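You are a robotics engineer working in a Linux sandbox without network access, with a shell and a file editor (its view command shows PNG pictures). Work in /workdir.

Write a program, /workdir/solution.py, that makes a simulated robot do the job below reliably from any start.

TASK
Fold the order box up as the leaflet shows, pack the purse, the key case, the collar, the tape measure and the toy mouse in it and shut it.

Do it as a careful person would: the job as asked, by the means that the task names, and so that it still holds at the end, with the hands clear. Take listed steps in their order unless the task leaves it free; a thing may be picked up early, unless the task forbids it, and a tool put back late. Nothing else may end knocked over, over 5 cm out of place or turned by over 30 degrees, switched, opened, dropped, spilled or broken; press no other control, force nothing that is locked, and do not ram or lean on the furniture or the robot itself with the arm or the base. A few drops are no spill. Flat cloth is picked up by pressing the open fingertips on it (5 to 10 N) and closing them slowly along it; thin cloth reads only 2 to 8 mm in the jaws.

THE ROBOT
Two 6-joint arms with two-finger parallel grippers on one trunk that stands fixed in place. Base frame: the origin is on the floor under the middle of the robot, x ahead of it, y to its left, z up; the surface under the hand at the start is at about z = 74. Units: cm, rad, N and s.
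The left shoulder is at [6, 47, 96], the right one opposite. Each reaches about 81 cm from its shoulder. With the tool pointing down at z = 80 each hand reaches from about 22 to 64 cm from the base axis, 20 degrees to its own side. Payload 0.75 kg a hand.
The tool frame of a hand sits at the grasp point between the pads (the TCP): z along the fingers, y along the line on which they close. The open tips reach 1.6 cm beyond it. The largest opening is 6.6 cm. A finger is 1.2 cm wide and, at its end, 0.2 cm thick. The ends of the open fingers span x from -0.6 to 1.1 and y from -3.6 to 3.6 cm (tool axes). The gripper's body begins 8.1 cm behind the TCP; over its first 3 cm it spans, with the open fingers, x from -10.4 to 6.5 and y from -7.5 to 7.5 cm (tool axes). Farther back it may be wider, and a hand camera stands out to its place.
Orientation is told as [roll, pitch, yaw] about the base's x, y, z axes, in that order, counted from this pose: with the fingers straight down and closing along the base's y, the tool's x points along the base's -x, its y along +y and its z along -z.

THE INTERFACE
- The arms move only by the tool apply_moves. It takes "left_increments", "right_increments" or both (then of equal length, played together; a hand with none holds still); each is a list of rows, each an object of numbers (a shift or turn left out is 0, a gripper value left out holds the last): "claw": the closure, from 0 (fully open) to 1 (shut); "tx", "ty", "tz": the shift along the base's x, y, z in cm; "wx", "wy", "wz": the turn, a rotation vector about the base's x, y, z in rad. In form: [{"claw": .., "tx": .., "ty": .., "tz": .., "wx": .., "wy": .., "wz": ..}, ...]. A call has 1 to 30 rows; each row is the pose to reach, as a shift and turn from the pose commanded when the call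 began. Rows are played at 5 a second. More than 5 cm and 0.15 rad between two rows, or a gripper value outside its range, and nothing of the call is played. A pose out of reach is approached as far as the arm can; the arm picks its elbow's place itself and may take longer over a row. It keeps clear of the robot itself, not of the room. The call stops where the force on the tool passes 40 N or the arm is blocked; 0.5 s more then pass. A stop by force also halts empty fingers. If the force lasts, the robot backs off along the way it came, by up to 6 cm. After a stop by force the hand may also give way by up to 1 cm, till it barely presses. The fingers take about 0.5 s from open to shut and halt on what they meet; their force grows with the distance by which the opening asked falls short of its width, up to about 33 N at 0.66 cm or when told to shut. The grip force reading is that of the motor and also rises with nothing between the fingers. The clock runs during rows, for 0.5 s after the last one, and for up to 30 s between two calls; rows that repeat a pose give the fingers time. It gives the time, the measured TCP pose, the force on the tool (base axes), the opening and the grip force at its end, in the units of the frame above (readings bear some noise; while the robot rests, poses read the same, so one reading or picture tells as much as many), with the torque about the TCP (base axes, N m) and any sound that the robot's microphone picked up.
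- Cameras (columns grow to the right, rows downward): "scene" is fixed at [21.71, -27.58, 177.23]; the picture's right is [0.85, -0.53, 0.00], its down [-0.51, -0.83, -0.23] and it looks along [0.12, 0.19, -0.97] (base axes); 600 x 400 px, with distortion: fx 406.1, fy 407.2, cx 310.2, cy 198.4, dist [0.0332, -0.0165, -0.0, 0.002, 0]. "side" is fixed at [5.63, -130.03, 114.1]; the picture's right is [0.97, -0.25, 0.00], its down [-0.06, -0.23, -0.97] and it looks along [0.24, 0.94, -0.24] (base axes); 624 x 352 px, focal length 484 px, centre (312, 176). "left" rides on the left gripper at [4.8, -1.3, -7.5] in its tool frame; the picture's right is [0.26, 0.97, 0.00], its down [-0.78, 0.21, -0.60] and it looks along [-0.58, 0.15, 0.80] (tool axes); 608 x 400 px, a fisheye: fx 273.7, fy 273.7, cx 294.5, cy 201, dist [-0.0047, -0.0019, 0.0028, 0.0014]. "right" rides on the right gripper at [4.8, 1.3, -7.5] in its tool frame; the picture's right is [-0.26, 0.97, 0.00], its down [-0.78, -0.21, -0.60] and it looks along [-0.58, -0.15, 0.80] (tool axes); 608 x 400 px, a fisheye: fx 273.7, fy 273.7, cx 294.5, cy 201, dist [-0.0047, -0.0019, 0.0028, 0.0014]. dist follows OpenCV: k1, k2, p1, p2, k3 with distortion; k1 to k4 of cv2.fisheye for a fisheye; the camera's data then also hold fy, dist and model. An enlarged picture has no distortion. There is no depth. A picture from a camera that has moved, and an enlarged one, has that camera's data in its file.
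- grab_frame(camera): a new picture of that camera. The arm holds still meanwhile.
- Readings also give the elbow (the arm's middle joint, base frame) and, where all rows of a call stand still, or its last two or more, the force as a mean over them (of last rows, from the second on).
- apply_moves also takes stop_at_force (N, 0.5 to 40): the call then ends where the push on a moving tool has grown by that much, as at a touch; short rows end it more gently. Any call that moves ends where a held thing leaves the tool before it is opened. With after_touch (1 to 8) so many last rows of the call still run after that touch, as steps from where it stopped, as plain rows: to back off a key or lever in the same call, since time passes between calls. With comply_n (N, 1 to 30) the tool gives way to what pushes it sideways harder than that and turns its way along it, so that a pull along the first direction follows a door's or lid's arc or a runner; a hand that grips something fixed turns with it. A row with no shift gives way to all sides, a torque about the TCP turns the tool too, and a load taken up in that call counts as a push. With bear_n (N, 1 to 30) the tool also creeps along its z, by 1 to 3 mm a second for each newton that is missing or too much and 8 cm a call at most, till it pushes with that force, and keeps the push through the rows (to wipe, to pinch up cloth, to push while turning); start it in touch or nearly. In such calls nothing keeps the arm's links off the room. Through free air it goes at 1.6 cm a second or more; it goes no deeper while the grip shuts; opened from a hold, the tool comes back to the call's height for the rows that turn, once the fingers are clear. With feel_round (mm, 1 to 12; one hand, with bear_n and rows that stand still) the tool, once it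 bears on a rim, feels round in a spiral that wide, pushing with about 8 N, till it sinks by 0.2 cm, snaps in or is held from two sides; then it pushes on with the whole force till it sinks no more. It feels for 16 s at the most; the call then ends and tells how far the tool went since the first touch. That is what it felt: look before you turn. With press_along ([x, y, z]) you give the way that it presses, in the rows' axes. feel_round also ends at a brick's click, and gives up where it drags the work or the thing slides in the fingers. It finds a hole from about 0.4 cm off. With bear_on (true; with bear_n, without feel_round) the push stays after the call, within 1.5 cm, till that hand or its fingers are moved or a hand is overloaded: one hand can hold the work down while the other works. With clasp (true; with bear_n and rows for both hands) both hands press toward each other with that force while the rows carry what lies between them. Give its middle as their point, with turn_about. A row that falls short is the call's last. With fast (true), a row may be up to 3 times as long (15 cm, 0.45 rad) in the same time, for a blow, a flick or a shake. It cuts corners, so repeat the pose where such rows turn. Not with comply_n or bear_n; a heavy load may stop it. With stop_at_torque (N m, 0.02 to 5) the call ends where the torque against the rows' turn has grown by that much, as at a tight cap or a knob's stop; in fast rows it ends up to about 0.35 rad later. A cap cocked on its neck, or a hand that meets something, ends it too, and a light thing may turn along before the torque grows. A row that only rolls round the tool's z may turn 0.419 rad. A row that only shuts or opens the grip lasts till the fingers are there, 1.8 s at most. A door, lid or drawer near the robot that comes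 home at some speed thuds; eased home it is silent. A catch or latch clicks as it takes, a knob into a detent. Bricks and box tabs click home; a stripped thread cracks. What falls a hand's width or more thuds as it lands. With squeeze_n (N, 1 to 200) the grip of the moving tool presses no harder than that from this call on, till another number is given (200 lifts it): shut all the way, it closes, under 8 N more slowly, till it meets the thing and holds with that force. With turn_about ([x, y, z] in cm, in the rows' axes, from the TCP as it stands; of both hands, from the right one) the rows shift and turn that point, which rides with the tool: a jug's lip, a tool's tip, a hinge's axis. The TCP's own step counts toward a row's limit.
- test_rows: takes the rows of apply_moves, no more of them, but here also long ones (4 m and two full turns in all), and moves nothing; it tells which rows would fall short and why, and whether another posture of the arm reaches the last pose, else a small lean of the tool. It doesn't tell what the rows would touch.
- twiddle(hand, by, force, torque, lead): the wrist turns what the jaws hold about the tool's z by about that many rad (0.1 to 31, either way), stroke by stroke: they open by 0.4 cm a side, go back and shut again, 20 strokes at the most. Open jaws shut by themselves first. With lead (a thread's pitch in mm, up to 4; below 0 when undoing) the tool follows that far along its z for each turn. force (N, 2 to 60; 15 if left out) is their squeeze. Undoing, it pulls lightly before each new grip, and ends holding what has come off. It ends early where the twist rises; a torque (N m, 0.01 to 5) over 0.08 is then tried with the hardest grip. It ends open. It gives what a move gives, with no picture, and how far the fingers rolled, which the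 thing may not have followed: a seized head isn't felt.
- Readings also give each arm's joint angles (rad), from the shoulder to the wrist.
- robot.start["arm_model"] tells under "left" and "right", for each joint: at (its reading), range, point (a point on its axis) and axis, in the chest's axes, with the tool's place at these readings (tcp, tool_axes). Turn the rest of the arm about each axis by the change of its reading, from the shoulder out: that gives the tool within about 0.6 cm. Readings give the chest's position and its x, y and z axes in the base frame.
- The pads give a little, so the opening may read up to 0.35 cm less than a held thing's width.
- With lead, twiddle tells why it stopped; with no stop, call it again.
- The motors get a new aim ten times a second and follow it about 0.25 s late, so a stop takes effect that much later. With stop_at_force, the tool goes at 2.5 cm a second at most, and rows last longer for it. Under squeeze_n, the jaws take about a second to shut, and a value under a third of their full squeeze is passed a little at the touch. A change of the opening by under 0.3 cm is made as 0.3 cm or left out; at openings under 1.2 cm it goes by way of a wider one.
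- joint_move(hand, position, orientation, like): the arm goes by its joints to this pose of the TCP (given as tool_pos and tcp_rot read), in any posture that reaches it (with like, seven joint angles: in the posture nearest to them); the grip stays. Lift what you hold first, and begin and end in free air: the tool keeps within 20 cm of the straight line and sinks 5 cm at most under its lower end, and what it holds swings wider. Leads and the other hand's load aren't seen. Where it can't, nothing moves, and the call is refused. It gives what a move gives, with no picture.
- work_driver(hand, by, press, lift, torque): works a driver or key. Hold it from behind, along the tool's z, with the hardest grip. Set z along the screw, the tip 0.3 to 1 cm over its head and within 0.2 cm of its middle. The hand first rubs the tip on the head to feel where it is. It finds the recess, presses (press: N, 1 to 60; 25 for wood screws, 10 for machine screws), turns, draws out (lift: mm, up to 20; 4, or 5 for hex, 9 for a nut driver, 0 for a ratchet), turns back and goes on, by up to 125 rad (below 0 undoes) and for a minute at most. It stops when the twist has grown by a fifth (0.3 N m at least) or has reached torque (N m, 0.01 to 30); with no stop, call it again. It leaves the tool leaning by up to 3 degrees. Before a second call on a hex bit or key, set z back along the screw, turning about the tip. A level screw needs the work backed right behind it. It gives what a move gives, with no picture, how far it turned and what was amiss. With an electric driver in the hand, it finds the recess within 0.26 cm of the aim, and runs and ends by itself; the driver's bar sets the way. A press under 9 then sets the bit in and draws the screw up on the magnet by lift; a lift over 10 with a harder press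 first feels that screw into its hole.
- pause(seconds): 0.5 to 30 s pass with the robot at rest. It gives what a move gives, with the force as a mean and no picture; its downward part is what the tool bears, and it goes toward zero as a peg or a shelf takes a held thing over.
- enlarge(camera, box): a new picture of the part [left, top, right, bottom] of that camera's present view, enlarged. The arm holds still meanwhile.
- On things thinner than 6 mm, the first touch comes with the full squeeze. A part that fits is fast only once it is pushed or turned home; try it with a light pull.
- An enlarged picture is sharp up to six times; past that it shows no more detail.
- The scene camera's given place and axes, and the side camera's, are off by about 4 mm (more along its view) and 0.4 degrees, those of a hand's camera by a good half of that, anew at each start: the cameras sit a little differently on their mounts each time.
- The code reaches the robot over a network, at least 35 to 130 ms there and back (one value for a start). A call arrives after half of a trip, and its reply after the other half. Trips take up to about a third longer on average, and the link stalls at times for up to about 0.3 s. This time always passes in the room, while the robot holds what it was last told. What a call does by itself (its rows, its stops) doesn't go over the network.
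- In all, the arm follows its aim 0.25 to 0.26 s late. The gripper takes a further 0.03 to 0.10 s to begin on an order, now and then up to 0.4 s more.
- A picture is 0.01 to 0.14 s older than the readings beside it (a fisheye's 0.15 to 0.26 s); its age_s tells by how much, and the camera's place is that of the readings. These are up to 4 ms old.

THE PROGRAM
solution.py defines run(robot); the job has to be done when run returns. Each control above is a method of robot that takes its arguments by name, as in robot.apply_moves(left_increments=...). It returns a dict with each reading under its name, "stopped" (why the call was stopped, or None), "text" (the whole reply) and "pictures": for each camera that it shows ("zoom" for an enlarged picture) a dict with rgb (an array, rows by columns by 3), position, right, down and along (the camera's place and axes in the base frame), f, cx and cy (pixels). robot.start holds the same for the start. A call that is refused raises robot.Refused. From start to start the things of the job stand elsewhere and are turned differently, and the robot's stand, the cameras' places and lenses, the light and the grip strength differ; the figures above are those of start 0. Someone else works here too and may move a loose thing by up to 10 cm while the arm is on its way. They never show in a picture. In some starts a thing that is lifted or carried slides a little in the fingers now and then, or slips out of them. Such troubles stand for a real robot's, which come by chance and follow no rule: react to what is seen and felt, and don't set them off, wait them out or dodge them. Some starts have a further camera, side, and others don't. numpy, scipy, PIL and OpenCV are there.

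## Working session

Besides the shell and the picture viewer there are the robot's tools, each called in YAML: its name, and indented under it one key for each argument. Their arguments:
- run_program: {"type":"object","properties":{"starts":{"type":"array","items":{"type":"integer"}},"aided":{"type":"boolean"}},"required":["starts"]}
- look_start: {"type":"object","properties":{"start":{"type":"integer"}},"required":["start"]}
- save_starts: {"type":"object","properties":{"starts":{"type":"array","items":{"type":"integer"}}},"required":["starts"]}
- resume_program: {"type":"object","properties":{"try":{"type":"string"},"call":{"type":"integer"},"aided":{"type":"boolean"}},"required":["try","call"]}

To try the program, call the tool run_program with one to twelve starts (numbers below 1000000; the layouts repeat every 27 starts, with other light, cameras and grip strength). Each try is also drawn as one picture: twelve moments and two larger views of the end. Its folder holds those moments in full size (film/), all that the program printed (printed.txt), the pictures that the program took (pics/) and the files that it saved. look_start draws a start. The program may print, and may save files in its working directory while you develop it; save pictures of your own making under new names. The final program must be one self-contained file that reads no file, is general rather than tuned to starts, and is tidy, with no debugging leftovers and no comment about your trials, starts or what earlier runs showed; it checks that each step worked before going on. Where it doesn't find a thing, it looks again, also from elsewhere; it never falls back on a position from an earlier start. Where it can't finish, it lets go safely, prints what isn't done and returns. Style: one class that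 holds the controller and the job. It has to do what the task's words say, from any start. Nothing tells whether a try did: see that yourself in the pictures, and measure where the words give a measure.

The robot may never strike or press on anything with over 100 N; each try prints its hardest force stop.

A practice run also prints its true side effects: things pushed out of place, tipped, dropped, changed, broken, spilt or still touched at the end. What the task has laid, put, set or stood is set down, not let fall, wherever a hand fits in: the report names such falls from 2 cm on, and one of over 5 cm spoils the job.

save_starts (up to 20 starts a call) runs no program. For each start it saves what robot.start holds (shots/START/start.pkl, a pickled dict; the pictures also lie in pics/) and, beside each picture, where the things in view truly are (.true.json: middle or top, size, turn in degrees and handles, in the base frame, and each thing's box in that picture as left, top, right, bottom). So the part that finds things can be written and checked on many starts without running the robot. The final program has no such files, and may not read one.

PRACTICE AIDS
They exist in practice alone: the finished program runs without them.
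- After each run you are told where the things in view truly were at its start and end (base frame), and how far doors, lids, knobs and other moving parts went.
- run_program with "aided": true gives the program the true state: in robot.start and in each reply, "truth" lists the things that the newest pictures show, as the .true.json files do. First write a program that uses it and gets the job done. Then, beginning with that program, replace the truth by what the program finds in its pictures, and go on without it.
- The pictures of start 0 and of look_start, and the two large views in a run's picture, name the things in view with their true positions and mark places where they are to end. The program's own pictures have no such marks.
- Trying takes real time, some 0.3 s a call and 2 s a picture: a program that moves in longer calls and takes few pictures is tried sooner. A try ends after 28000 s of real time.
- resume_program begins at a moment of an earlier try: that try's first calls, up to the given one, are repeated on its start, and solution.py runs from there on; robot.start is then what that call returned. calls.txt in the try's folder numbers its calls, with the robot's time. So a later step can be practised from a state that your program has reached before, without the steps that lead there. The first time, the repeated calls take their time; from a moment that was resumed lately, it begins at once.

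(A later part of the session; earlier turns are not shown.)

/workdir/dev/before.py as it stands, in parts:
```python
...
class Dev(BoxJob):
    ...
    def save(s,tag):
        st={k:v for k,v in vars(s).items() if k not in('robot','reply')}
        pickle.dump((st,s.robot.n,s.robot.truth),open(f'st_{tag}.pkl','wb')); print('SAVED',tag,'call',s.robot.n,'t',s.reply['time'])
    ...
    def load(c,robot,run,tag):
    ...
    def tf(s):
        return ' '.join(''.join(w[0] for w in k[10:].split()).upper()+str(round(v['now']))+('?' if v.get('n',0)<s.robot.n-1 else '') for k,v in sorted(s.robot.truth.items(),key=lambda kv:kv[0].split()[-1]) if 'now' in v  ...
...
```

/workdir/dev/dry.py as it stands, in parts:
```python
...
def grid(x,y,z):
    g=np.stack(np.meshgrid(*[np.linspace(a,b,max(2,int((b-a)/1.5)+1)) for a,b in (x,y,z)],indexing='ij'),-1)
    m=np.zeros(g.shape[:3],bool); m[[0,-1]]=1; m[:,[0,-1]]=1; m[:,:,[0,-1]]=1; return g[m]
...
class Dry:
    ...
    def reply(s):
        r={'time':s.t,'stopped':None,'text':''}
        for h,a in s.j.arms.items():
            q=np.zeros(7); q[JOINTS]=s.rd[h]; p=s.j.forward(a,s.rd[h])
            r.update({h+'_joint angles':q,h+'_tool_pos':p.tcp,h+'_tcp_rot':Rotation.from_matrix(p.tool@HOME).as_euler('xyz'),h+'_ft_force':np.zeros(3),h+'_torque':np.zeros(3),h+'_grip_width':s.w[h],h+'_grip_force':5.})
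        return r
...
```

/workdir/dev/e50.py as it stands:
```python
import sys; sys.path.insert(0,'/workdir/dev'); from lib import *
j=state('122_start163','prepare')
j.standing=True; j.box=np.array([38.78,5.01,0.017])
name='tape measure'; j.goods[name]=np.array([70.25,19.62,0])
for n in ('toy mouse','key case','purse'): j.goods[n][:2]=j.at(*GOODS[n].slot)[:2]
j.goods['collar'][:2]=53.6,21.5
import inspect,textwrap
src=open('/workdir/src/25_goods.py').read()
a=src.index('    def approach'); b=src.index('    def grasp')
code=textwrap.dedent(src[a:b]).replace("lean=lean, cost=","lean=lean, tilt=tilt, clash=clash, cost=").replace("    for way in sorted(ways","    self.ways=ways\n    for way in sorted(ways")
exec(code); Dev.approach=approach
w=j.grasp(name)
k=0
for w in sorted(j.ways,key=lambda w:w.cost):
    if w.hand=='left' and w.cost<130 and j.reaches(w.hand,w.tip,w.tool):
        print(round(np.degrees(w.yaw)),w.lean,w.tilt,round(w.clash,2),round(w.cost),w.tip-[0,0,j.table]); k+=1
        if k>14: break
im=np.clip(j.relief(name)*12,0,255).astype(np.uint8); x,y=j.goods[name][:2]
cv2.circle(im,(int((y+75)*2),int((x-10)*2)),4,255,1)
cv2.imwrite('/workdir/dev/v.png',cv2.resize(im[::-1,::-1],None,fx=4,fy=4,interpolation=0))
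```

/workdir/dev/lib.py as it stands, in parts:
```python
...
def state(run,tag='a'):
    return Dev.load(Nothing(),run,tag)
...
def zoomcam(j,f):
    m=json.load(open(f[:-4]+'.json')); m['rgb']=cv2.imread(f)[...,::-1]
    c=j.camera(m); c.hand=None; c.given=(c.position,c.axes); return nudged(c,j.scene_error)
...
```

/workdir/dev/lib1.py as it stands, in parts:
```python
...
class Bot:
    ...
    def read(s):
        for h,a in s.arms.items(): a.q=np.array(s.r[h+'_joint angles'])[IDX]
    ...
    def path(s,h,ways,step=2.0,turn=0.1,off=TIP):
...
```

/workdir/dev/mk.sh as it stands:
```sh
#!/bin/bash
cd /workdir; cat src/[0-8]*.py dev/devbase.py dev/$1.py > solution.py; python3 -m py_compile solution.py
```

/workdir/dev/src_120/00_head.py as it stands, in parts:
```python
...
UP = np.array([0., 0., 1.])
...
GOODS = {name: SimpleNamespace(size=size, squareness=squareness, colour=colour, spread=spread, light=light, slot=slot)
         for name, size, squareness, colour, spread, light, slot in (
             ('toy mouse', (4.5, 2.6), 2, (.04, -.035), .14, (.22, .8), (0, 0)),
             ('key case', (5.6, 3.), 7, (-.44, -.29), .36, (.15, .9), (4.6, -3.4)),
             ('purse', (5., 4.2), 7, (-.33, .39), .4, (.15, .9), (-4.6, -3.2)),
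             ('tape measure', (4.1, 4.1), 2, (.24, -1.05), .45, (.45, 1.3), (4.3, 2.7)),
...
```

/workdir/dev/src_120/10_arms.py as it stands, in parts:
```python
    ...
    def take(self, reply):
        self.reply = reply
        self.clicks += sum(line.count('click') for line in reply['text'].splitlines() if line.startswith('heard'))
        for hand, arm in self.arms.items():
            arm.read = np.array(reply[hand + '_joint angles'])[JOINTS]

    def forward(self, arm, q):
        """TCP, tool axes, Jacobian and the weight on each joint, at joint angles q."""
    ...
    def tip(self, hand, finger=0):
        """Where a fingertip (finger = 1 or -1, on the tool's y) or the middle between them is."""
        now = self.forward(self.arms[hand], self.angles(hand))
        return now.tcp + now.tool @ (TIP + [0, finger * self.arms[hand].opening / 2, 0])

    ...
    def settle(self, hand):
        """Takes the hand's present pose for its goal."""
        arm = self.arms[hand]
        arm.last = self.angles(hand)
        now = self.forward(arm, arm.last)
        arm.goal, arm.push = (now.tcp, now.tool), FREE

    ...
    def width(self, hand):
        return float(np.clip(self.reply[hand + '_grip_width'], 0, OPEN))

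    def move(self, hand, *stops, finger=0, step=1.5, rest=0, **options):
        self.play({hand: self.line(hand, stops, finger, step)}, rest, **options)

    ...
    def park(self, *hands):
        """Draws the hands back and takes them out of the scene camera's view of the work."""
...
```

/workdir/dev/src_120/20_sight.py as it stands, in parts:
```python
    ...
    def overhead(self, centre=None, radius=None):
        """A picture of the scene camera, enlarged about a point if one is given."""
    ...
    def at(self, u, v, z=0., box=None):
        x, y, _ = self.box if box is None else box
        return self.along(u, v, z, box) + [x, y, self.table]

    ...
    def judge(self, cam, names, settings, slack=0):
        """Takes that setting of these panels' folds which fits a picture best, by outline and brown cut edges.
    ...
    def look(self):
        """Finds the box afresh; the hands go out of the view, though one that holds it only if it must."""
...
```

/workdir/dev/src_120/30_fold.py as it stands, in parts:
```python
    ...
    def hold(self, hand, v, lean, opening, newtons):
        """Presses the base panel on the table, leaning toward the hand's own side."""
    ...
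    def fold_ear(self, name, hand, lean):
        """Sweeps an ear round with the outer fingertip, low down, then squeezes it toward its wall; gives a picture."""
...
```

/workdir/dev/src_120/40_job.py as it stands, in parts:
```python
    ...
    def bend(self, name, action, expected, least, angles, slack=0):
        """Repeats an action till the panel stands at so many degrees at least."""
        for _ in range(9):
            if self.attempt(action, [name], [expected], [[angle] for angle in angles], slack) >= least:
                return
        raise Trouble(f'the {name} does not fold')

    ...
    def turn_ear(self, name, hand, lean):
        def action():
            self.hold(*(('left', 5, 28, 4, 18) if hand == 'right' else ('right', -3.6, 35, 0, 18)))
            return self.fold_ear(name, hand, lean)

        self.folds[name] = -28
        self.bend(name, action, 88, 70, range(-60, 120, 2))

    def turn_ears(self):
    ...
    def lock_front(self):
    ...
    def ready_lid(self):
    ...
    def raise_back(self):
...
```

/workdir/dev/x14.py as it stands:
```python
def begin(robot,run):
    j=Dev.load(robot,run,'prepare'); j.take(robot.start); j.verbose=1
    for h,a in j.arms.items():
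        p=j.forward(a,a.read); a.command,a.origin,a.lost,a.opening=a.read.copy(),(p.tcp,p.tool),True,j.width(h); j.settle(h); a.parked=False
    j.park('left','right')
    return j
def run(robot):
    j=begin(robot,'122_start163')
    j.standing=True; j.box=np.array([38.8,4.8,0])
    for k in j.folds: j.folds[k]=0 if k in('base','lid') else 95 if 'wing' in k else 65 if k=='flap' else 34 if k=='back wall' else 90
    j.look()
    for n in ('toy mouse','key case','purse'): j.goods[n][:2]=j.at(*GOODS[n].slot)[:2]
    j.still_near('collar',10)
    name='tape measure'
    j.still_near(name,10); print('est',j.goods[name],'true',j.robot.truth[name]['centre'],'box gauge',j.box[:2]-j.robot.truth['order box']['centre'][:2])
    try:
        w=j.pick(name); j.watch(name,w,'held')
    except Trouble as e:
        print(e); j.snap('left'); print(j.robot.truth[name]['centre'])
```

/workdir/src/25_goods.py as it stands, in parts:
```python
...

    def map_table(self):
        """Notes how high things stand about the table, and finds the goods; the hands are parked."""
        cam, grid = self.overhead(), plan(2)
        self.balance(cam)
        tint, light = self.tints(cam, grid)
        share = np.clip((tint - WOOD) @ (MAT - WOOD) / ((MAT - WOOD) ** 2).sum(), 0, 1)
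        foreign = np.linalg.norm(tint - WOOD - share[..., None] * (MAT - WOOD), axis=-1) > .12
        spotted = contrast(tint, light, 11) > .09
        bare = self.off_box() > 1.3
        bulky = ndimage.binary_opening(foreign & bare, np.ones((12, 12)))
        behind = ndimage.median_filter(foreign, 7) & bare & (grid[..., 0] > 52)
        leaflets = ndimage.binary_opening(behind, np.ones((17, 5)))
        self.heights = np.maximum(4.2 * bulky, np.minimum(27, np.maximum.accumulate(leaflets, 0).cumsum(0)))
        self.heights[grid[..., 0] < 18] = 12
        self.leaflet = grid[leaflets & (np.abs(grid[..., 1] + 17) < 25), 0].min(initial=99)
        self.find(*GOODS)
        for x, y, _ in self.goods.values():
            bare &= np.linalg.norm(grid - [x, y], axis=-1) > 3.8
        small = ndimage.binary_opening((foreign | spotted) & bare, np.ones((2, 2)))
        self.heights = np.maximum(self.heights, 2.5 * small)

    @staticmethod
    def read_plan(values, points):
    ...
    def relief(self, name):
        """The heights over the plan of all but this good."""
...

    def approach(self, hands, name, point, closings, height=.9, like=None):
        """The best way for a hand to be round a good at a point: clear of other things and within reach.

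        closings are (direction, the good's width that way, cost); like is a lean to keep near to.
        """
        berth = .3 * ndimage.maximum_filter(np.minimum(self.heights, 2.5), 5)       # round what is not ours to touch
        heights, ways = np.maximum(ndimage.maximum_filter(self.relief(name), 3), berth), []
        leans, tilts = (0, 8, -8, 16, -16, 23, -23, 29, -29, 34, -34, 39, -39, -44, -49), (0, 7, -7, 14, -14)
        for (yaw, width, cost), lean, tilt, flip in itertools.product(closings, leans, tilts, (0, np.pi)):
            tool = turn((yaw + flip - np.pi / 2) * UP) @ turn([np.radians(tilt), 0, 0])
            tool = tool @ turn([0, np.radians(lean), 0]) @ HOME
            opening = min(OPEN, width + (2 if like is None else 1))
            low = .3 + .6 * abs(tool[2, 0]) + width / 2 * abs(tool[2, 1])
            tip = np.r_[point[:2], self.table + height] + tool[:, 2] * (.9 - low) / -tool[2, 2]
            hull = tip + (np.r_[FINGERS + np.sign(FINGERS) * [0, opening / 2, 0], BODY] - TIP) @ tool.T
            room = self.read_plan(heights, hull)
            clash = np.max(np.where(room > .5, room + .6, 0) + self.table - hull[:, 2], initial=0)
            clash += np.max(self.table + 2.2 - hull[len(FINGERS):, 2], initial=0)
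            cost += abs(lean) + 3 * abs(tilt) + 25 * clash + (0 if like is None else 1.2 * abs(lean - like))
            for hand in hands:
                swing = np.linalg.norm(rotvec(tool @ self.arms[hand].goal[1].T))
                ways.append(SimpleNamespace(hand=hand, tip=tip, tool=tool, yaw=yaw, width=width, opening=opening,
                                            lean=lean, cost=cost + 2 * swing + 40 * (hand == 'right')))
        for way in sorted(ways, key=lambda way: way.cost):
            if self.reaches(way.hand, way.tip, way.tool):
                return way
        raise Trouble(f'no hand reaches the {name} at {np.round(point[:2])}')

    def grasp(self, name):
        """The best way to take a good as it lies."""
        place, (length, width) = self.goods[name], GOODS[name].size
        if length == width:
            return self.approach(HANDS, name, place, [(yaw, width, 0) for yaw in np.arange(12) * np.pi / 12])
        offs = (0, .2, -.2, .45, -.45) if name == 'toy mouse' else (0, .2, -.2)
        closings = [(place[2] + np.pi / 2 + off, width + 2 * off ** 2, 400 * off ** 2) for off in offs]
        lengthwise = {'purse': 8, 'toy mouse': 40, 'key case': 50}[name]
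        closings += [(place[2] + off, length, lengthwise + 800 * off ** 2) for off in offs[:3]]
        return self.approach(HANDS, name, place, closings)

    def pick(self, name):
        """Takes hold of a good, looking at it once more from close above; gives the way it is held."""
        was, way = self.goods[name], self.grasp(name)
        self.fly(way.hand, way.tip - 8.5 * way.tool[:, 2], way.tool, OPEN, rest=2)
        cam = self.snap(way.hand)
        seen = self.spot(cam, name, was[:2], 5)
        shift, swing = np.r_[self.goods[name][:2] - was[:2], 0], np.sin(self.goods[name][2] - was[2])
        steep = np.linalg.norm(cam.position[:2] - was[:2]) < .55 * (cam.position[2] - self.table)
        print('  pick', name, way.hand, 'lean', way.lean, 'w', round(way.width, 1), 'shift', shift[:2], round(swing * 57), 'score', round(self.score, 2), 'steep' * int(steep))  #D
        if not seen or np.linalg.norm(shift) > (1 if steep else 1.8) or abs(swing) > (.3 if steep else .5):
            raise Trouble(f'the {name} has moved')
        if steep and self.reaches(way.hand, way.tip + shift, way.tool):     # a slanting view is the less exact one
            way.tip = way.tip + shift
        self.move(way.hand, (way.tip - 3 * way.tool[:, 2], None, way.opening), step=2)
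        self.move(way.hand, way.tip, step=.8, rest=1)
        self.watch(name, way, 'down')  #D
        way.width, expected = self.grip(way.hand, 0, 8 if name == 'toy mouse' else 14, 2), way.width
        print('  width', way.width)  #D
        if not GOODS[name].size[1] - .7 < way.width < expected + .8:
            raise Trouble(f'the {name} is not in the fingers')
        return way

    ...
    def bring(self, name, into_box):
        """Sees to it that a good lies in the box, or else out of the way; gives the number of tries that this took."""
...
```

```bash
cd /workdir; cat > dev/x16.py <<'E'
def begin(robot,run):
    j=Dev.load(robot,run,'prepare'); j.take(robot.start); j.verbose=0
    for h,a in j.arms.items():
        p=j.forward(a,a.read); a.command,a.origin,a.lost,a.opening=a.read.copy(),(p.tcp,p.tool),True,j.width(h); j.settle(h); a.parked=False
    return j
def run(robot):
    j=begin(robot,'122_start166'); j.park('left','right'); j.save=lambda *a:None
    j.box=np.array([40.5,-8.2,0])
    for k in j.folds: j.folds[k]=88 if 'ear' in k.split() else 90 if k in('far wall','near wall') else 13 if k in('inner wall','flap') or 'wing' in k else 0
    j.look()
    name='near back ear'
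    j.judge(j.overhead(j.at(0,-7),30),[name],[[a] for a in range(-60,120,2)])
    def action():
        j.hold('left',1,20,3,18); print('F',j.reply['left_ft_force'])
        c=j.fold_ear(name,'right',18); print('F',j.reply['left_ft_force']); return c
    j.bend(name,action,88,84,range(-60,120,2))
    j.lock_front(); j.ready_lid(); j.raise_back(); j.park('left','right'); j.look(); print(j.tf())
E
dev/mk.sh x16
```

```text
(no output)
```

resume_program:
  try: "runs/121_start166"
  call: 394
  aided: true

```text
start 166: the program ran to its end; ended at 1133 s after 129 calls; force stops 0; side effects: none; picture: runs/128_start166/film.png
truly, at the start (base frame, cm): order box middle [42.6, -7.2, 74.1], turned 177.0 degrees; purse middle [69.6, 16.9, 74.9], turned -94.0 degrees; order box inside top [42.6, -7.3, 74.2], turned 177.0 degrees; key case middle [57.1, 29.5, 74.9], turned 137.0 degrees; collar middle [30.9, 17.5, 74.8], turned 144.0 degrees; tape measure middle [48.4, 18.5, 74.8], turned -140.0 degrees; toy mouse middle [58.8, 14.4, 74.9], turned -17.0 degrees; order box right side middle [30.8, -6.6, 74.1], turned to 0.0 degrees (shut 90.0, open 0.0); order box right back ear middle [30.3, -17.7, 74.1], turned to 0.0 degrees (shut 90.0, open 0.0); order box back wall middle [42.0, -18.4, 74.1], turned to -0.0 degrees (shut 90.0, open 0.0); order box right front ear middle [31.4, 4.5, 74.1], turned to -0.0 degrees (shut 90.0, open 0.0); order box front wall middle [43.2, 4.0, 74.1], turned to -0.0 degrees (shut 90.0, open 0.0); brass paw type middle [33.8, 30.0, 75.1], turned -90.0 degrees; brass e type middle [41.8, 30.0, 75.1], turned -90.0 degrees; order box wall top middle [43.3, 6.9, 74.1], turned to -0.0 degrees (shut 90.0, open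 0.0); brass h type middle [33.8, 35.5, 75.1], turned -90.0 degrees
truly, at the end (base frame, cm): order box middle [39.0, 4.5, 74.1], turned -179.0 degrees; purse middle [69.6, 16.9, 74.9], turned -94.0 degrees; order box inside top [39.0, 4.4, 74.2], turned -179.0 degrees; key case middle [57.1, 29.5, 74.9], turned 137.0 degrees; collar middle [30.9, 17.5, 74.8], turned 144.0 degrees; tape measure middle [48.4, 18.5, 74.8], turned -140.0 degrees; toy mouse middle [58.8, 14.4, 74.9], turned -17.0 degrees; oil bottle middle [27.3, -63.3, 77.9], turned -90.0 degrees; thumb nut middle [33.8, 44.0, 74.8], turned -90.0 degrees; end stop middle [33.8, 53.2, 74.7], turned -90.0 degrees; brass h type middle [33.8, 35.5, 75.1], turned -90.0 degrees; brass paw type middle [33.8, 30.0, 75.1], turned -90.0 degrees; dubbin tin middle [27.3, -70.5, 75.4], turned -90.0 degrees; type holder middle [47.8, 49.5, 76.0], turned -90.0 degrees; brass e type middle [41.8, 30.0, 75.1], turned -90.0 degrees; order box lid flap middle [39.6, -21.1, 88.7], turned to 68.9 degrees (shut 90.0, open 0.0)
truly, parts that move: order box right side turns from 90 (shut) to 0 (open) degrees: 0 at the start, 0 to 91.5 on the way, 89.8 at the end; order box right back ear turns from 90 (shut) to 0 (open) degrees: 0 at the start, 0 to 154.8 on the way, 90 at the end; order box back wall turns from 90 (shut) to 0 (open) degrees: -0 at the start, -0.1 to 90.5 on the way, 90.5 at the end; order box right front ear turns from 90 (shut) to 0 (open) degrees: -0 at the start, -0 to 90.1 on the way, 89.6 at the end; order box front wall turns from 90 (shut) to 0 (open) degrees: -0 at the start, -0 to 90.5 on the way, 89.5 at the end; order box wall top turns from 90 (shut) to 0 (open) degrees: -0 at the start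, -0 to 100.3 on the way, 87.8 at the end; order box lid flap turns from 90 (shut) to 0 (open) degrees: 13.9 at the start, 13.9 to 121.7 on the way, 68.9 at the end; order box left front ear turns from 90 (shut) to 0 (open) degrees: 86.4 at the start, 86.3 to 91.6 on the way, 89.6 at the end
look 79 t839 [40.8  -7.3   1.59] err [ 0.7  -0.55] 0.6 q349/374 IW0?/14 F14/13 FW0?/88 FFE0?/88 FBE0?/88 FWg0?/14 NW0?/88 NFE0?/88 NBE0?/88 NWg0?/14
JUDGE 1 near back ear est [78] true [None]
F [14.0, -17.7, 17.3]
F [3.8, -3.8, 18.0]
look 92 t872 [40.88 -7.17  1.78] err [ 0.78 -0.52] 0.8 q242/277 IW12?/13 FW88/89 FFE86/88 FBE88/88 NW89/91 NFE89/88 NBE90/88
JUDGE 2 near back ear est [92] true [90.0]
  room []
look 100 t881 [40.78 -7.07  1.78] err [ 0.78 -0.53] 0.8 q276/299
NOTE 116 ['stopped in row 12 (left hand): the held thing left the tool; the commanded pose is now the measured one']
NOTE 120 ['heard: click, click']
look 130 t946 [40.69 -6.95  1.66] err [ 0.59 -0.3 ] 0.7 q406/463 IW92/92 WT88/88 FW90/90 FW90/90 FFE90?/88 FWg18?/14 NWg12?/16
JUDGE 3 front wall est [90, 88, 92] true [89.5, 87.8, 91.5]
  clicks 2
  room []
look 139 t954 [40.65 -7.06  1.67] err [ 0.65 -0.31] 0.7 q442/505
  level [0.3  0.19]  level [0.3  0.19]look 147 t975 [39.47  4.03  0.34] err [ 0.66 -0.52] 0.3 q298/312
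  tip angle 160 r 3.7 push 4.0
look 159 t1007 [39.29  4.21  1.65] err [ 0.68 -0.54] 0.6 q196/211 NWg93/95
JUDGE 4 near wing est [95] true [92.7]
  tip angle 163 r 3.4 push 5.0
look 168 t1032 [39.55  4.24  1.5 ] err [ 0.95 -0.51] 0.5 q246/281 FWg96/101
JUDGE 5 far wing est [99] true [96.3]
  tip angle 121 r 3.6 push 3.0
look 177 t1054 [39.46  4.44  1.68] err [ 0.86 -0.31] 0.7 q244/298 F69/68
JUDGE 6 flap est [66] true [68.7]
look 193 t1096 [39.43  4.7   1.46] err [ 0.93 -0.25] 0.5 q289/325 BW65?/19 L5?/0 NWg103?/95
JUDGE 7 back wall est [19] true [None]
look 201 t1125 [39.42  4.81  1.58] err [ 1.02 -0.14] 0.6 q341/371 BW90?/36 L15?/0
JUDGE 8 back wall est [35] true [None]
look 204 t1132 [39.2   4.88  1.72] err [ 1.   -0.28] 0.7 q416/451
RBE90? RFE90? LFE90? LBE88? LF69 L15? RS90? LS90? WT88? BW90? FW90? IW91? RLW103? LLW96?
```

```bash
cd /workdir; python3 - <<'E'
s=open('src/40_job.py').read()
s=s.replace("""        self.folds[name] = -28
        self.bend(name, action, 88, 70, range(-60, 120, 2))
""","""        # The back wall would wedge under an ear that sticks out, and that levers the front wall's tabs out.
        self.folds[name] = -28
        self.bend(name, action, 88, 83 if 'back' in name else 74, range(-60, 120, 2))
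""")
open('src/40_job.py','w').write(s)
E
python3 dev/e50.py; python3 - <<'E'
import cv2,numpy as np
a=cv2.imread('/workdir/dev/v.png'); b=cv2.imread('/workdir/runs/121_start163/pics/000_scene.png'); b=cv2.resize(b,None,fx=a.shape[0]/400,fy=a.shape[0]/400)
cv2.imwrite('/workdir/dev/v.png',np.hstack([a,b]))
E
```

```text
60 -34 14 0.0 78 [70.09 19.65  1.12]
60 -39 14 0.0 83 [70.03 19.67  1.16]
60 -34 7 1.58 96 [70.26 19.62  0.88]
75 -44 0 2.03 96 [70.42 19.57  0.72]
75 -39 0 2.28 98 [70.42 19.57  0.68]
75 -34 0 2.53 99 [70.42 19.57  0.64]
75 39 0 2.28 102 [70.42 19.57  0.68]
75 -44 7 1.55 105 [70.19 19.63  0.96]
60 -39 7 1.95 111 [70.23 19.63  0.92]
75 -49 7 1.66 113 [70.14 19.64  1.  ]
90 -39 -14 1.74 126 [70.03 19.69  1.16]
90 -34 -14 2.0 127 [70.1  19.68  1.12]
75 -39 7 2.66 128 [70.23 19.62  0.92]
75 -44 14 1.66 129 [69.94 19.63  1.2 ]
```

View /workdir/dev/v.png

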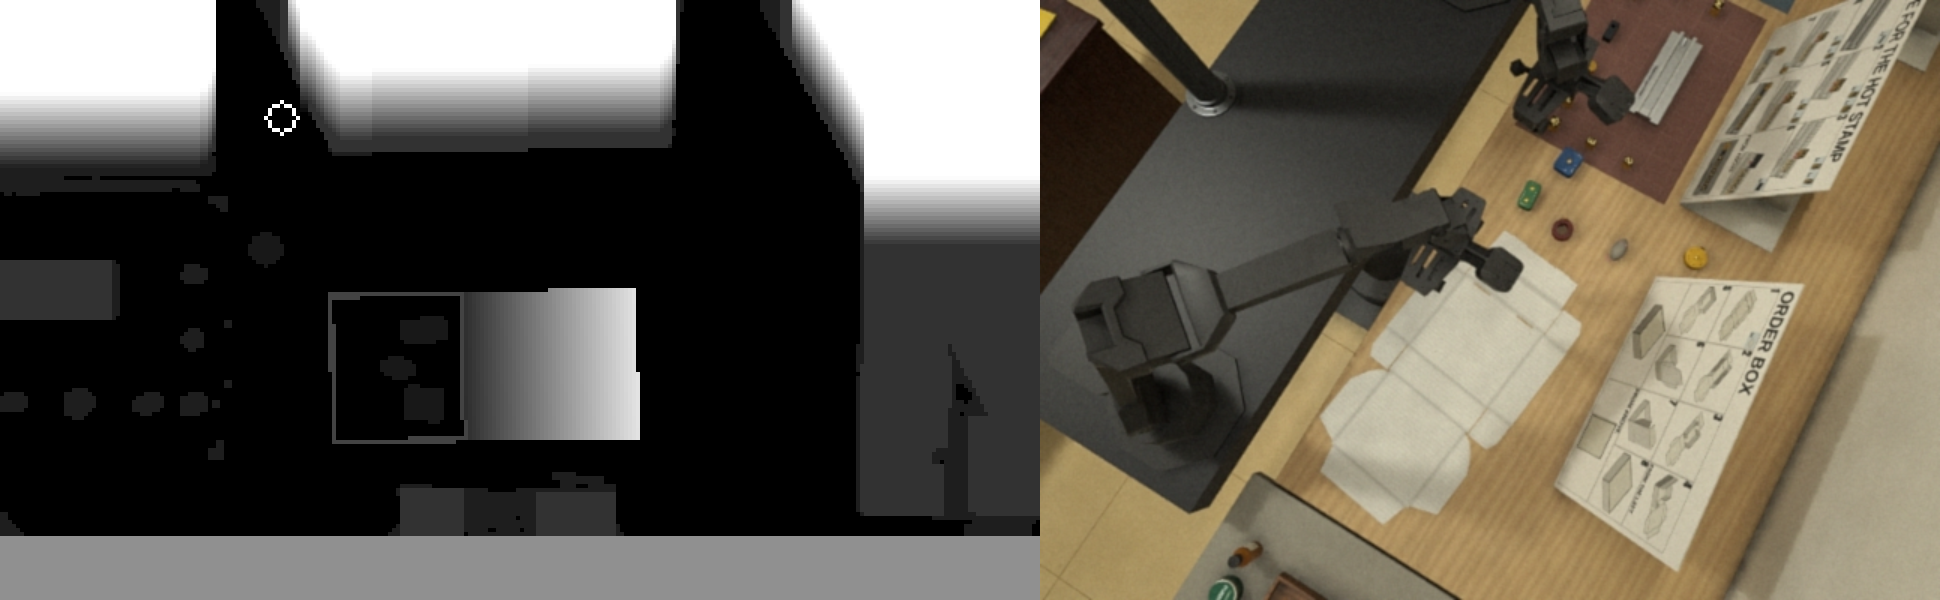

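```bash
cd /workdir; python3 - <<'E'
s=open('src/25_goods.py').read()
old=s[s.index("        bulky = ndimage.binary_opening(foreign & bare"):s.index("        self.heights[grid[..., 0] < 18] = 12")]
new='''        behind = ndimage.median_filter(foreign, 7) & bare & (grid[..., 0] > 52)
        leaflets = ndimage.binary_opening(behind, np.ones((17, 5)))
        depth = np.maximum.accumulate(leaflets, 0).cumsum(0)
        beside = depth[-1] < ndimage.maximum_filter1d(depth[-1], 9) - 2      # where only a leaning top hides the table
        bare &= ~(ndimage.binary_dilation(depth, iterations=3) & beside)
        bulky = ndimage.binary_opening(foreign & bare, np.ones((12, 12)))
        self.heights = np.maximum(4.2 * bulky, np.minimum(27, depth * ~beside))
'''
s=s.replace(old,new)
s=s.replace("lean=lean, cost=cost + 2","lean=lean, cost=cost + 2")
open('src/25_goods.py','w').write(s)
E
sed -n 10,34p src/25_goods.py
cat > dev/e52.py <<'E'
import sys,glob,textwrap; sys.path.insert(0,'/workdir/dev'); from lib import *
def method(path,name,nxt,*subs):
    src=open(path).read(); code=textwrap.dedent(src[src.index('    def '+name):src.index(nxt)])
    for a,b in subs: code=code.replace(a,b)
    d={}; exec(code,globals(),d); return d[name]
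maps={k:method(f'/workdir/{p}/25_goods.py','map_table','    @staticmethod') for k,p in(('old','dev/src_120'),('new','src'))}
apps={k:method(f'/workdir/{p}/25_goods.py','approach','    def grasp',("lean=lean, ","lean=lean, tilt=tilt, clash=clash, ")) for k,p in(('old','dev/src_120'),('new','src'))}
seen=set(); ims=[]
for f in sorted(glob.glob('/workdir/runs/*/st_prepare.pkl'))[::-1]:
    run=f.split('/')[3]; lay=int(run.split('start')[1])%27
    if lay in seen or run<'087': continue
    try: j=state(run,'prepare')
    except Exception as e: print(run,e); continue
    sc=sorted(glob.glob(f'/workdir/runs/{run}/pics/*_scene.png'),key=lambda f:int(os.path.basename(f).split('_')[0]))
    if len(sc)<4: continue
    seen.add(lay); cam=zoomcam(j,sc[3]); j.overhead=lambda *a:cam; j.find=lambda *a:None
    res={}
    for k in maps:
        maps[k](j); Dev.approach=apps[k]; res[k]={}
        if k=='new': ims.append(cv2.putText(np.clip(j.relief(None)*12,0,255).astype(np.uint8)[::-1,::-1].copy(),str(lay),(5,140),0,.5,255))
        for n in GOODS:
            if j.goods[n][0]<56: continue
            try: w=j.grasp(n); res[k][n]=(w.hand[0],round(np.degrees(w.yaw)),w.lean,w.tilt,round(w.clash,1))
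            except Trouble: res[k][n]=None
    print(run,lay,round(j.leaflet,1),*[f"| {n[:4]} {j.goods[n][:2].round()} {res['old'][n]}"+(f" -> {res['new'][n]}" if res['new'][n]!=res['old'][n] else '') for n in res['old']],flush=True)
while len(ims)%5: ims.append(ims[0]*0)
cv2.imwrite('/workdir/dev/v.png',np.vstack([np.hstack(ims[i:i+5]) for i in range(0,len(ims),5)]))
E
python3 dev/e52.py 2>&1 | sed 's/np.float64(\([^)]*\))/\1/g'
```

```text
    def map_table(self):
        """Notes how high things stand about the table, and finds the goods; the hands are parked."""
        cam, grid = self.overhead(), plan(2)
        self.balance(cam)
        tint, light = self.tints(cam, grid)
        share = np.clip((tint - WOOD) @ (MAT - WOOD) / ((MAT - WOOD) ** 2).sum(), 0, 1)
        foreign = np.linalg.norm(tint - WOOD - share[..., None] * (MAT - WOOD), axis=-1) > .12
        spotted = contrast(tint, light, 11) > .09
        bare = self.off_box() > 1.3
        behind = ndimage.median_filter(foreign, 7) & bare & (grid[..., 0] > 52)
        leaflets = ndimage.binary_opening(behind, np.ones((17, 5)))
        depth = np.maximum.accumulate(leaflets, 0).cumsum(0)
        beside = depth[-1] < ndimage.maximum_filter1d(depth[-1], 9) - 2      # where only a leaning top hides the table
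        bare &= ~(ndimage.binary_dilation(depth, iterations=3) & beside)
        bulky = ndimage.binary_opening(foreign & bare, np.ones((12, 12)))
        self.heights = np.maximum(4.2 * bulky, np.minimum(27, depth * ~beside))
        self.heights[grid[..., 0] < 18] = 12
        self.leaflet = grid[leaflets & (np.abs(grid[..., 1] + 17) < 25), 0].min(initial=99)
        self.find(*GOODS)
        for x, y, _ in self.goods.values():
            bare &= np.linalg.norm(grid - [x, y], axis=-1) > 3.8
        small = ndimage.binary_opening((foreign | spotted) & bare, np.ones((2, 2)))
        self.heights = np.maximum(self.heights, 2.5 * small)

    @staticmethod
122_start166 4 65.5 | toy  [59. 14.] ('l', 258, -8, 0, 0.0) | key  [57. 30.] ('l', 217, 8, 0, 0.3) | purs [70. 17.] ('l', 84, -39, 0, 0.0)
122_start163 1 66.0 | toy  [57. 14.] ('l', 174, 8, 0, 0.0) | tape [70. 20.] ('l', 60, -39, 14, 0.0) -> ('l', 75, -34, 0, 0.0)
119_start146 11 59.0 | key  [61.  8.] ('l', 216, -29, 0, 0.0)
119_start144 9 67.5 | toy  [57.  0.] ('l', 42, -29, 0, 0.0) | tape [57. 13.] ('l', 90, -8, 0, 0.0)
119_start138 3 68.5
111_start140 5 69.5 | purs [60. 11.] ('l', 96, 23, 0, 0.0)
109_start89 8 63.5
109_start132 24 56.5
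109_start131 23 62.5 | toy  [58. 18.] ('l', 90, 0, 0, 0.0)
109_start130 22 70.5 | key  [56. 25.] ('l', 269, -8, 0, 0.0) | tape [61.  9.] ('l', 60, -23, 0, 0.0)
109_start129 21 61.0 | toy  [62. 15.] ('l', 216, -16, 0, 0.0) | tape [57. 23.] ('l', 120, 0, 0, 0.0)
109_start128 20 64.5 | toy  [64. 22.] ('l', 186, 0, 14, 0.0)
109_start127 19 69.0 | toy  [60. -6.] ('r', 275, -34, 0, 0.0) | purs [62. 10.] ('l', 264, -29, 0, 0.0)
102_start93 12 64.0
102_start70 16 58.0 | toy  [66. 20.] ('l', 108, -29, 0, 0.0)
102_start125 17 67.5 | toy  [57. 12.] ('l', 264, 8, 0, 0.0)
091_start53 26 60.0 | toy  [61. 22.] ('l', 162, 0, 7, 0.0) | key  [68. 16.] ('l', 72, -34, 0, 0.0)
091_start40 13 57.5 | toy  [64.  8.] ('l', 191, -34, 14, 0.0)
091_start34 7 59.0 | key  [61.  9.] ('l', 48, -23, 0, 0.0)
091_start29 2 64.0 | tape [57. -8.] ('r', 105, -16, 0, 0.0)
090_start6 6 62.5
090_start18 18 65.5 | toy  [64. 16.] ('l', 90, -34, 0, 0.0)
090_start14 14 99.0 | toy  [61. 13.] ('l', 162, 8, -14, 0.0) | tape [60. 24.] ('l', 90, 0, 0, 0.0)
090_start10 10 68.5
087_start25 25 71.5 | toy  [62. 10.] ('l', 252, -29, 0, 0.0) | key  [64. 17.] ('l', 114, -39, 0, 0.0)
```

View /workdir/dev/v.png

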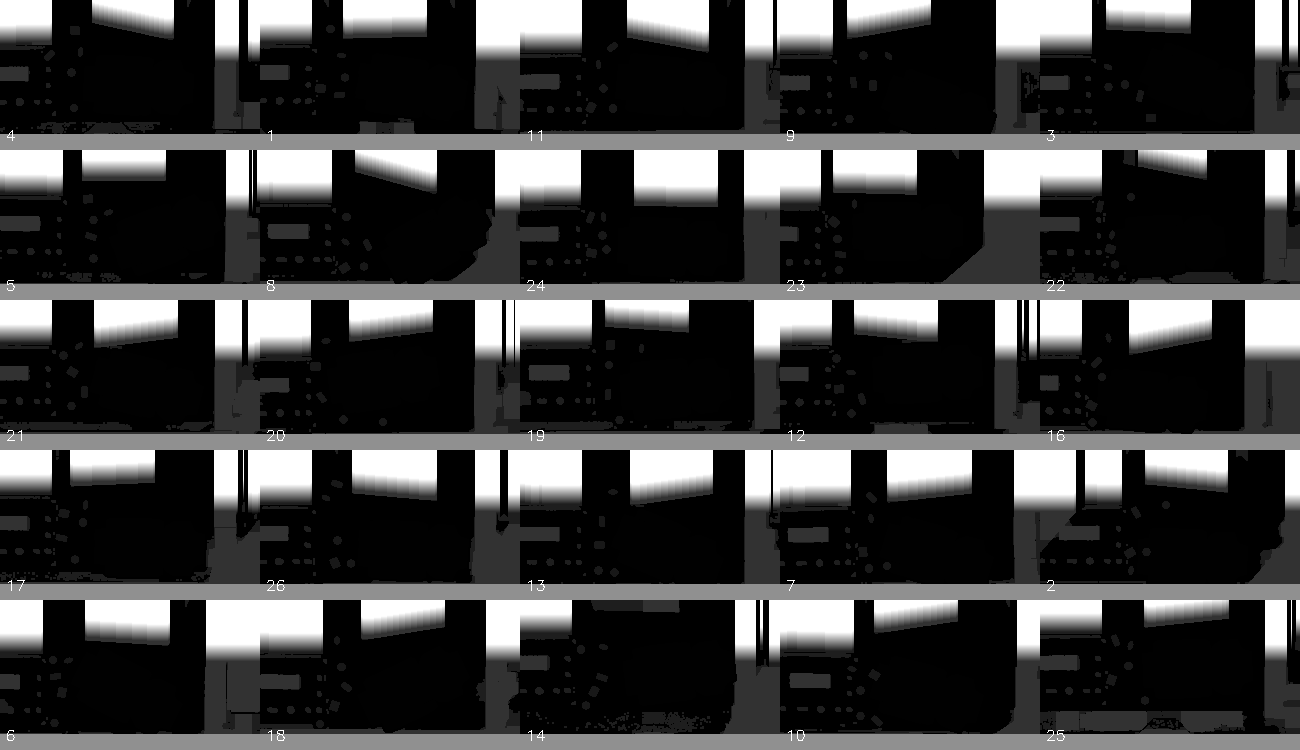

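```bash
cd /workdir; python3 - <<'E'
s=open('src/25_goods.py').read()
s=s.replace("""        beside = depth[-1] < ndimage.maximum_filter1d(depth[-1], 9) - 2      # where only a leaning top hides the table
""","""        beside = depth[-1] < ndimage.maximum_filter1d(depth[-1], 9) - 3     # only a leaning top hides the table here
""")
open('src/25_goods.py','w').write(s)
E
python3 - <<'E'
import sys,glob; sys.path.insert(0,'/workdir/dev'); from lib import *
run='122_start163'; j=state(run,'prepare')
sc=sorted(glob.glob(f'/workdir/runs/{run}/pics/*_scene.png'),key=lambda f:int(os.path.basename(f).split('_')[0]))
cam=zoomcam(j,sc[3]); j.overhead=lambda *a:cam; j.find=lambda *a:None; j.map_table(); np.save('/workdir/dev/h163.npy',j.heights)
w=j.grasp('tape measure'); print(w.yaw*57.3,w.lean,w.tip)
E
python3 - <<'E'
s=open('/workdir/dev/x14.py').read()
s=s.replace("    j.standing=True;","    j.heights=np.load('/workdir/dev/h163.npy'); j.save=lambda *a:None\n    j.standing=True;")
s=s[:s.index("    try:\n        w=j.pick")]+"    j.bring(name,True); j.bring('collar',True)\n"
open('/workdir/dev/x14.py','w').write(s)
E
dev/mk.sh x14
```

```text
75.00552460445631 -34 [70.42 19.45 74.83]
```

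resume_program:
  try: "runs/121_start163"
  call: 534
  aided: true

```text
start 163: the program ran to its end; ended at 1202 s after 44 calls; force stops 0; side effects: none; picture: runs/129_start163/film.png
truly, at the start (base frame, cm): order box middle [41.8, -13.6, 74.1], turned 172.0 degrees; purse middle [39.9, 24.5, 74.9], turned 84.0 degrees; order box inside top [41.8, -13.7, 74.2], turned 172.0 degrees; key case middle [36.7, 15.0, 74.9], turned -86.0 degrees; collar middle [45.4, 12.2, 74.8], turned 109.0 degrees; tape measure middle [69.5, 20.0, 74.8], turned 81.0 degrees; toy mouse middle [56.5, 14.2, 74.9], turned 86.0 degrees; order box right front ear middle [31.7, -0.9, 74.1], turned to -0.0 degrees (shut 90.0, open 0.0); order box right side middle [30.1, -12.0, 74.1], turned to 0.0 degrees (shut 90.0, open 0.0); order box front wall middle [43.4, -2.5, 74.1], turned to -0.0 degrees (shut 90.0, open 0.0); brass paw type middle [33.8, 30.0, 75.1], turned -90.0 degrees; order box wall top middle [43.8, 0.4, 74.1], turned to -0.0 degrees (shut 90.0, open 0.0); brass e type middle [41.8, 30.0, 75.1], turned -90.0 degrees; order box inner wall middle [44.2, 3.2, 74.1], turned to -0.0 degrees (shut 90.0, open 0.0); brass h type middle [33.8, 35.5, 75.1], turned -90.0 degrees; order box right back ear middle [28.6, -23.0, 74.1], turned to 0.0 degrees (shut 90.0, open 0.0)
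truly, at the end (base frame, cm): order box middle [38.4, 5.7, 74.1], turned -179.0 degrees; purse middle [33.5, 1.9, 75.1], turned 92.0 degrees; order box inside top [38.4, 5.6, 74.2], turned -179.0 degrees; key case middle [42.5, 2.6, 75.1], turned -179.0 degrees; collar middle [33.3, 8.3, 75.0], turned 118.0 degrees; tape measure middle [42.3, 8.3, 75.0], turned 94.0 degrees; toy mouse middle [38.0, 5.9, 75.1], turned 95.0 degrees; oil bottle middle [27.3, -63.3, 77.9], turned -90.0 degrees; thumb nut middle [33.8, 44.0, 74.8], turned -90.0 degrees; end stop middle [33.8, 53.2, 74.7], turned -90.0 degrees; brass h type middle [33.8, 35.5, 75.1], turned -90.0 degrees; dubbin tin middle [27.3, -70.5, 75.4], turned -90.0 degrees; brass paw type middle [33.8, 30.0, 75.1], turned -90.0 degrees; type holder middle [47.8, 49.5, 76.0], turned -90.0 degrees; brass e type middle [41.8, 30.0, 75.1], turned -90.0 degrees; order box lid flap middle [39.0, -20.1, 88.4], turned to 69.1 degrees (shut 90.0, open 0.0)
truly, parts that move: order box right front ear turns from 90 (shut) to 0 (open) degrees: -0 at the start, -0 to -0 on the way, -0 at the end; order box right side turns from 90 (shut) to 0 (open) degrees: 0 at the start, 0 to 89.5 on the way, 89.5 at the end; order box front wall turns from 90 (shut) to 0 (open) degrees: -0 at the start, -0 to 89.5 on the way, 89.5 at the end; order box wall top turns from 90 (shut) to 0 (open) degrees: -0 at the start, -0 to 88 on the way, 88 at the end; order box inner wall turns from 90 (shut) to 0 (open) degrees: -0 at the start, -0 to 91.2 on the way, 91.2 at the end; order box right back ear turns from 90 (shut) to 0 (open) degrees: 0 at the start, 0 to 88.4 on the way, 88.3 at the end; order box lid flap turns from 90 (shut) to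 0 (open) degrees: 69.1 at the start, 69.1 to 69.1 on the way, 69.1 at the end; order box left front ear turns from 90 (shut) to 0 (open) degrees: 89.6 at the start, 89.6 to 89.6 on the way, 89.6 at the end
look 79 t1139 [38.78  5.02  1.01] err [ 0.21 -0.57] 0.0 q232/271 IW0?/90 WT-0?/90 FW0?/88 BW0?/32 F69/65 FW0?/88 FFE0?/90 FBE0?/90 FWg0?/95 NW0?/95 NFE0?/90 NBE0?/90 NWg0?/95
est [70.25 19.62  0.  ] true [69.5, 20.0, 74.8] box gauge [ 0.18 -0.18]
look 82 t1139 [38.79  5.05  1.06] err [ 0.22 -0.54] 0.1 q237/264
  see tape measure [0. 0.] 0.92
  pick tape measure left lean -34 w 4.1 shift [ 0.5  -0.25] 0 score 0.93 
down [38.6, 5.2, 74.1] 1 0 LFE90 LF69? LS90 WT88 FW90? IW91 
    down true [69.5, 20.0, 74.8] 81.0 est [70.75 19.38  0.  ] tip [70.55 19.52 75.28] aim [70.42 19.58 74.83] w 6.0
  width 4.48
  put tape measure [43.   7.8] lean -29 lift 7.0
look 99 t1172 [38.67  5.51  1.11] err [ 0.29 -0.57] 0.1 q243/276 IW91?/90 WT88?/90 FW90?/88 BW33?/32 FW90?/88 FFE90?/90 FBE86?/90 FWg98?/95 NW90?/95 NBE88?/90
  see tape measure [-0.25  0.12] 0.94
look 101 t1172 [38.66  5.48  1.14] err [ 0.29 -0.6 ] 0.1 q247/271
  see collar [0. 0.] 0.88
  pick collar left lean 0 w 4.0 shift [ 0.12 -0.12] 0 score 0.92 steep
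down [38.4, 5.7, 74.1] 1 0 RBE88? LFE90 LBE86? LF69? RS90? LS90 WT88 FW90 IW91 BW33? LLW98? 
    down true [53.6, 21.5, 74.8] 118.0 est [54.5  21.38  0.  ] tip [54.5  21.72 74.31] aim [54.5  21.38 74.49] w 5.9
  width 4.06
  put collar [34.3  8.1] lean 0 lift 6.7
look 118 t1201 [38.64  5.84  1.11] err [ 0.27 -0.24] 0.1 q244/279
  see collar [-0.38  0.25] 0.87
```

```bash
cd /workdir; python3 - <<'E'
s=open('src/25_goods.py').read()
s=s.replace("""        self.move(way.hand, way.tip, step=.8, rest=1)
""","""        self.move(way.hand, way.tip, step=.8, rest=1)
        high = self.tip(way.hand)[2] - way.tip[2]
        print('  high', round(high, 2))  #D
        if high > .2:       # a stretched arm stops short by its friction
            self.move(way.hand, way.tip - min(high, .5) * UP, rest=1)
""")
open('src/25_goods.py','w').write(s)
E
for d in runs/12[01]_*; do echo "$d: $(cat $d/printed.txt | grep -v 'folded, packed' | cut -c1-130 | tr '\n' '|')"; done | grep Try; python3 - <<'E'
import glob,os
for r in('121_start165','121_start167','121_start172','120_start157','121_start166'):
    fs=sorted(glob.glob(f'/workdir/runs/{r}/pics/*.png'),key=lambda f:int(os.path.basename(f).split('_')[0]))
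    print(r,' '.join(os.path.basename(f)[:-4].replace('_zoom','z').replace('_left','L').replace('_right','R').replace('_scene','S') for f in fs[22:]))
E
```

```text
runs/120_start157: Trying again, as the collar is not in the fingers.|
runs/121_start163: Trying again, as the toy mouse is not in the fingers.|Trying again, as the tape measure is not in the fingers.|Trying again, as the tape measure is not in the fingers.|Trying again, as no hand reaches the tape measure at [74. 18.].|Trying again, as no hand reaches the tape measure at [75. 18.].|Trying again, as no hand reaches the tape measure at [75. 18.].|Trying again, as no hand reaches the tape measure at [74. 18.].|Trying again, as no hand reaches the tape measure at [75. 18.].|Trying again, as no hand reaches the tape measure at [74. 18.].|Trying again, as no hand reaches the tape measure at [75. 18.].|Trying again, as no hand reaches the tape measure at [75. 18.].|Stopped, as the tape measure is not in the box. Still to do: pack the goods, shut the lid.|
runs/121_start165: Trying again, as a move was stopped: stopped in row 4 (right hand): the force on the tool passed its limit at 40 N (the readings a|
runs/121_start166: Trying again, as a move was stopped: stopped in row 12 (left hand): the force on the tool passed its limit at 40 N (the readings a|Trying again, as the collar is not in the fingers.|Stopped, as the lid does not shut. Still to do: shut the lid.|
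runs/121_start167: Trying again, as the purse is not in the fingers.|
runs/121_start172: Trying again, as the collar is not in the fingers.|
121_start165 087z 088S 089z 090z 091z 092z 094L 108z 109z 111L 124z 125z 128L 140z 141z 143z 144z 145z 146z 147z 156z 157S 158z 167z 176z 185z 194z 203z 212z 238z 247z 268R 270z 292R 295z 316z 325z 349z 372R 375z 383z 406z 407z 408z 409z 410z 411z 412z 421z 432R 434z 442R 444z 451R 453z 461R 463z 476L 478z 485L 487z 491z 492z 493z 494z 495z 496z 525L 527z 531z 532z 533z 534z 535z 536z 548z 557z 566R 568z 576R 578z 585R 587z 602R 604z 610R 612z 615z 616z 618L 630z 631z 632z 633z 635L 646z 647z 648z 649z 651L 663z 664z 665z 666z 668L 679z 680z 681z 682z 684L 695z 696z 697z 698z 699z 700z 701z 702z 703z 704z 705z 706z 731z 732z 734L
121_start167 092z 093S 094z 095z 096z 097z 099L 113z 114z 116L 129z 130z 132L 145z 146z 149L 161z 162z 163z 164z 165z 166z 167z 177z 186z 211z 220z 243z 266z 275z 300z 323R 325z 334z 354z 355z 356z 357z 358z 359z 360z 373R 375z 383R 385z 392R 394z 403R 406z 420L 422z 430L 432z 435z 436z 437z 438z 439z 440z 469L 471z 476z 477z 478z 479z 480z 481z 489z 499R 501z 508R 510z 518R 520z 534R 536z 543R 545z 548z 549z 551L 563z 564z 565z 566z 568L 579z 580z 581z 582z 584L 591z 592z 594L 606z 607z 608z 609z 611L 622z 623z 624z 625z 627L 639z 640z 641z 642z 643z 644z 645z 646z 647z 648z 649z 650z 675z 676z 678L
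121_start172 092z 093S 094z 095z 096z 098L 111z 112z 115L 128z 129z 131L 144z 145z 148L 160z 161z 162z 163z 164z 165z 166z 176z 185z 209z 218z 242z 265z 273z 296z 320R 322z 330z 352z 353z 354z 355z 356z 357z 358z 370R 372z 380R 382z 389R 391z 399R 401z 414L 416z 424L 426z 433L 435z 443L 445z 453L 455z 462L 464z 467z 468z 469z 470z 471z 472z 502L 504z 508z 509z 510z 511z 512z 513z 521z 532R 534z 541R 543z 550R 552z 566R 568z 575R 577z 580z 581z 583L 594z 595z 596z 597z 599L 611z 612z 613z 614z 616L 627z 628z 629z 630z 632L 643z 644z 645z 646z 649L 656z 657z 659L 670z 671z 672z 673z 674z 675z 676z 677z 678z 679z 680z 681z 706z 707z 708S 709z 711L
120_start157 098z 099S 100z 101z 102z 103z 105L 119z 120z 122L 135z 136z 138L 151z 152z 153z 154z 155z 156z 157z 158z 167z 176z 202z 211z 235z 257z 266z 291z 312R 314z 323z 345z 346z 347z 348z 349z 350z 351z 364R 366z 374R 376z 383R 386z 393R 395z 408L 410z 418L 420z 423z 424z 425z 426z 427z 428z 457L 460z 464z 465z 466z 467z 468z 469z 477z 487R 489z 496R 498z 506R 508z 522R 525z 531R 533z 536z 537z 539L 551z 552z 553z 554z 556L 567z 568z 569z 570z 572L 584z 585z 586z 587z 589L 600z 601z 602z 603z 605L 612z 613z 616L 627z 628z 629z 630z 631z 632z 633z 634z 635z 636z 637z 638z 663z 664z 666L
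121_start166 092z 093S 094z 095z 096z 097z 098z 099z 100z 101z 111z 121z 144z 153z 178z 200z 209z 234R 237z 245z 269R 271z 296R 298z 307z 330z 339z 361z 362z 363z 364z 365z 366z 367z 379R 381z 389R 391z 399R 401z 413z 414z 425L 427z 434L 436z 439z 440z 441z 442z 443z 444z 474L 476z 480z 481z 482z 483z 484z 485z 493z 504R 506z 513R 516z 523R 525z 540R 542z 548R 550z 553z 554z 556L 568z 569z 570z 571z 573L 584z 585z 586z 587z 589L 601z 602z 603z 604z 606L 617z 618z 619z 620z 622L 630z 631z 633L 644z 645z 646z 647z 648z 649z 650z 651z 652z 653z 654z 655z 680z 681z 706z 707z 732z 733z 758z 759z
```

```bash
cd /workdir; python3 - <<'E'
import cv2,numpy as np
rows=[('120_start157','603_zoom','605_left','613_zoom','616_left'),('121_start166','620_zoom','622_left','631_zoom','633_left'),('121_start167','582_zoom','584_left','592_zoom','594_left'),('121_start172','646_zoom','649_left','657_zoom','659_left')]
out=[]
for r,*fs in rows:
    ims=[cv2.putText(cv2.resize(cv2.imread(f'runs/{r}/pics/{f}.png'),(450,300),interpolation=cv2.INTER_AREA),r[-3:]+' '+f,(3,14),0,.5,(0,0,255)) for f in fs]
    out.append(np.hstack(ims))
cv2.imwrite('dev/v.png',np.vstack(out))
E
```

```text
(no output)
```

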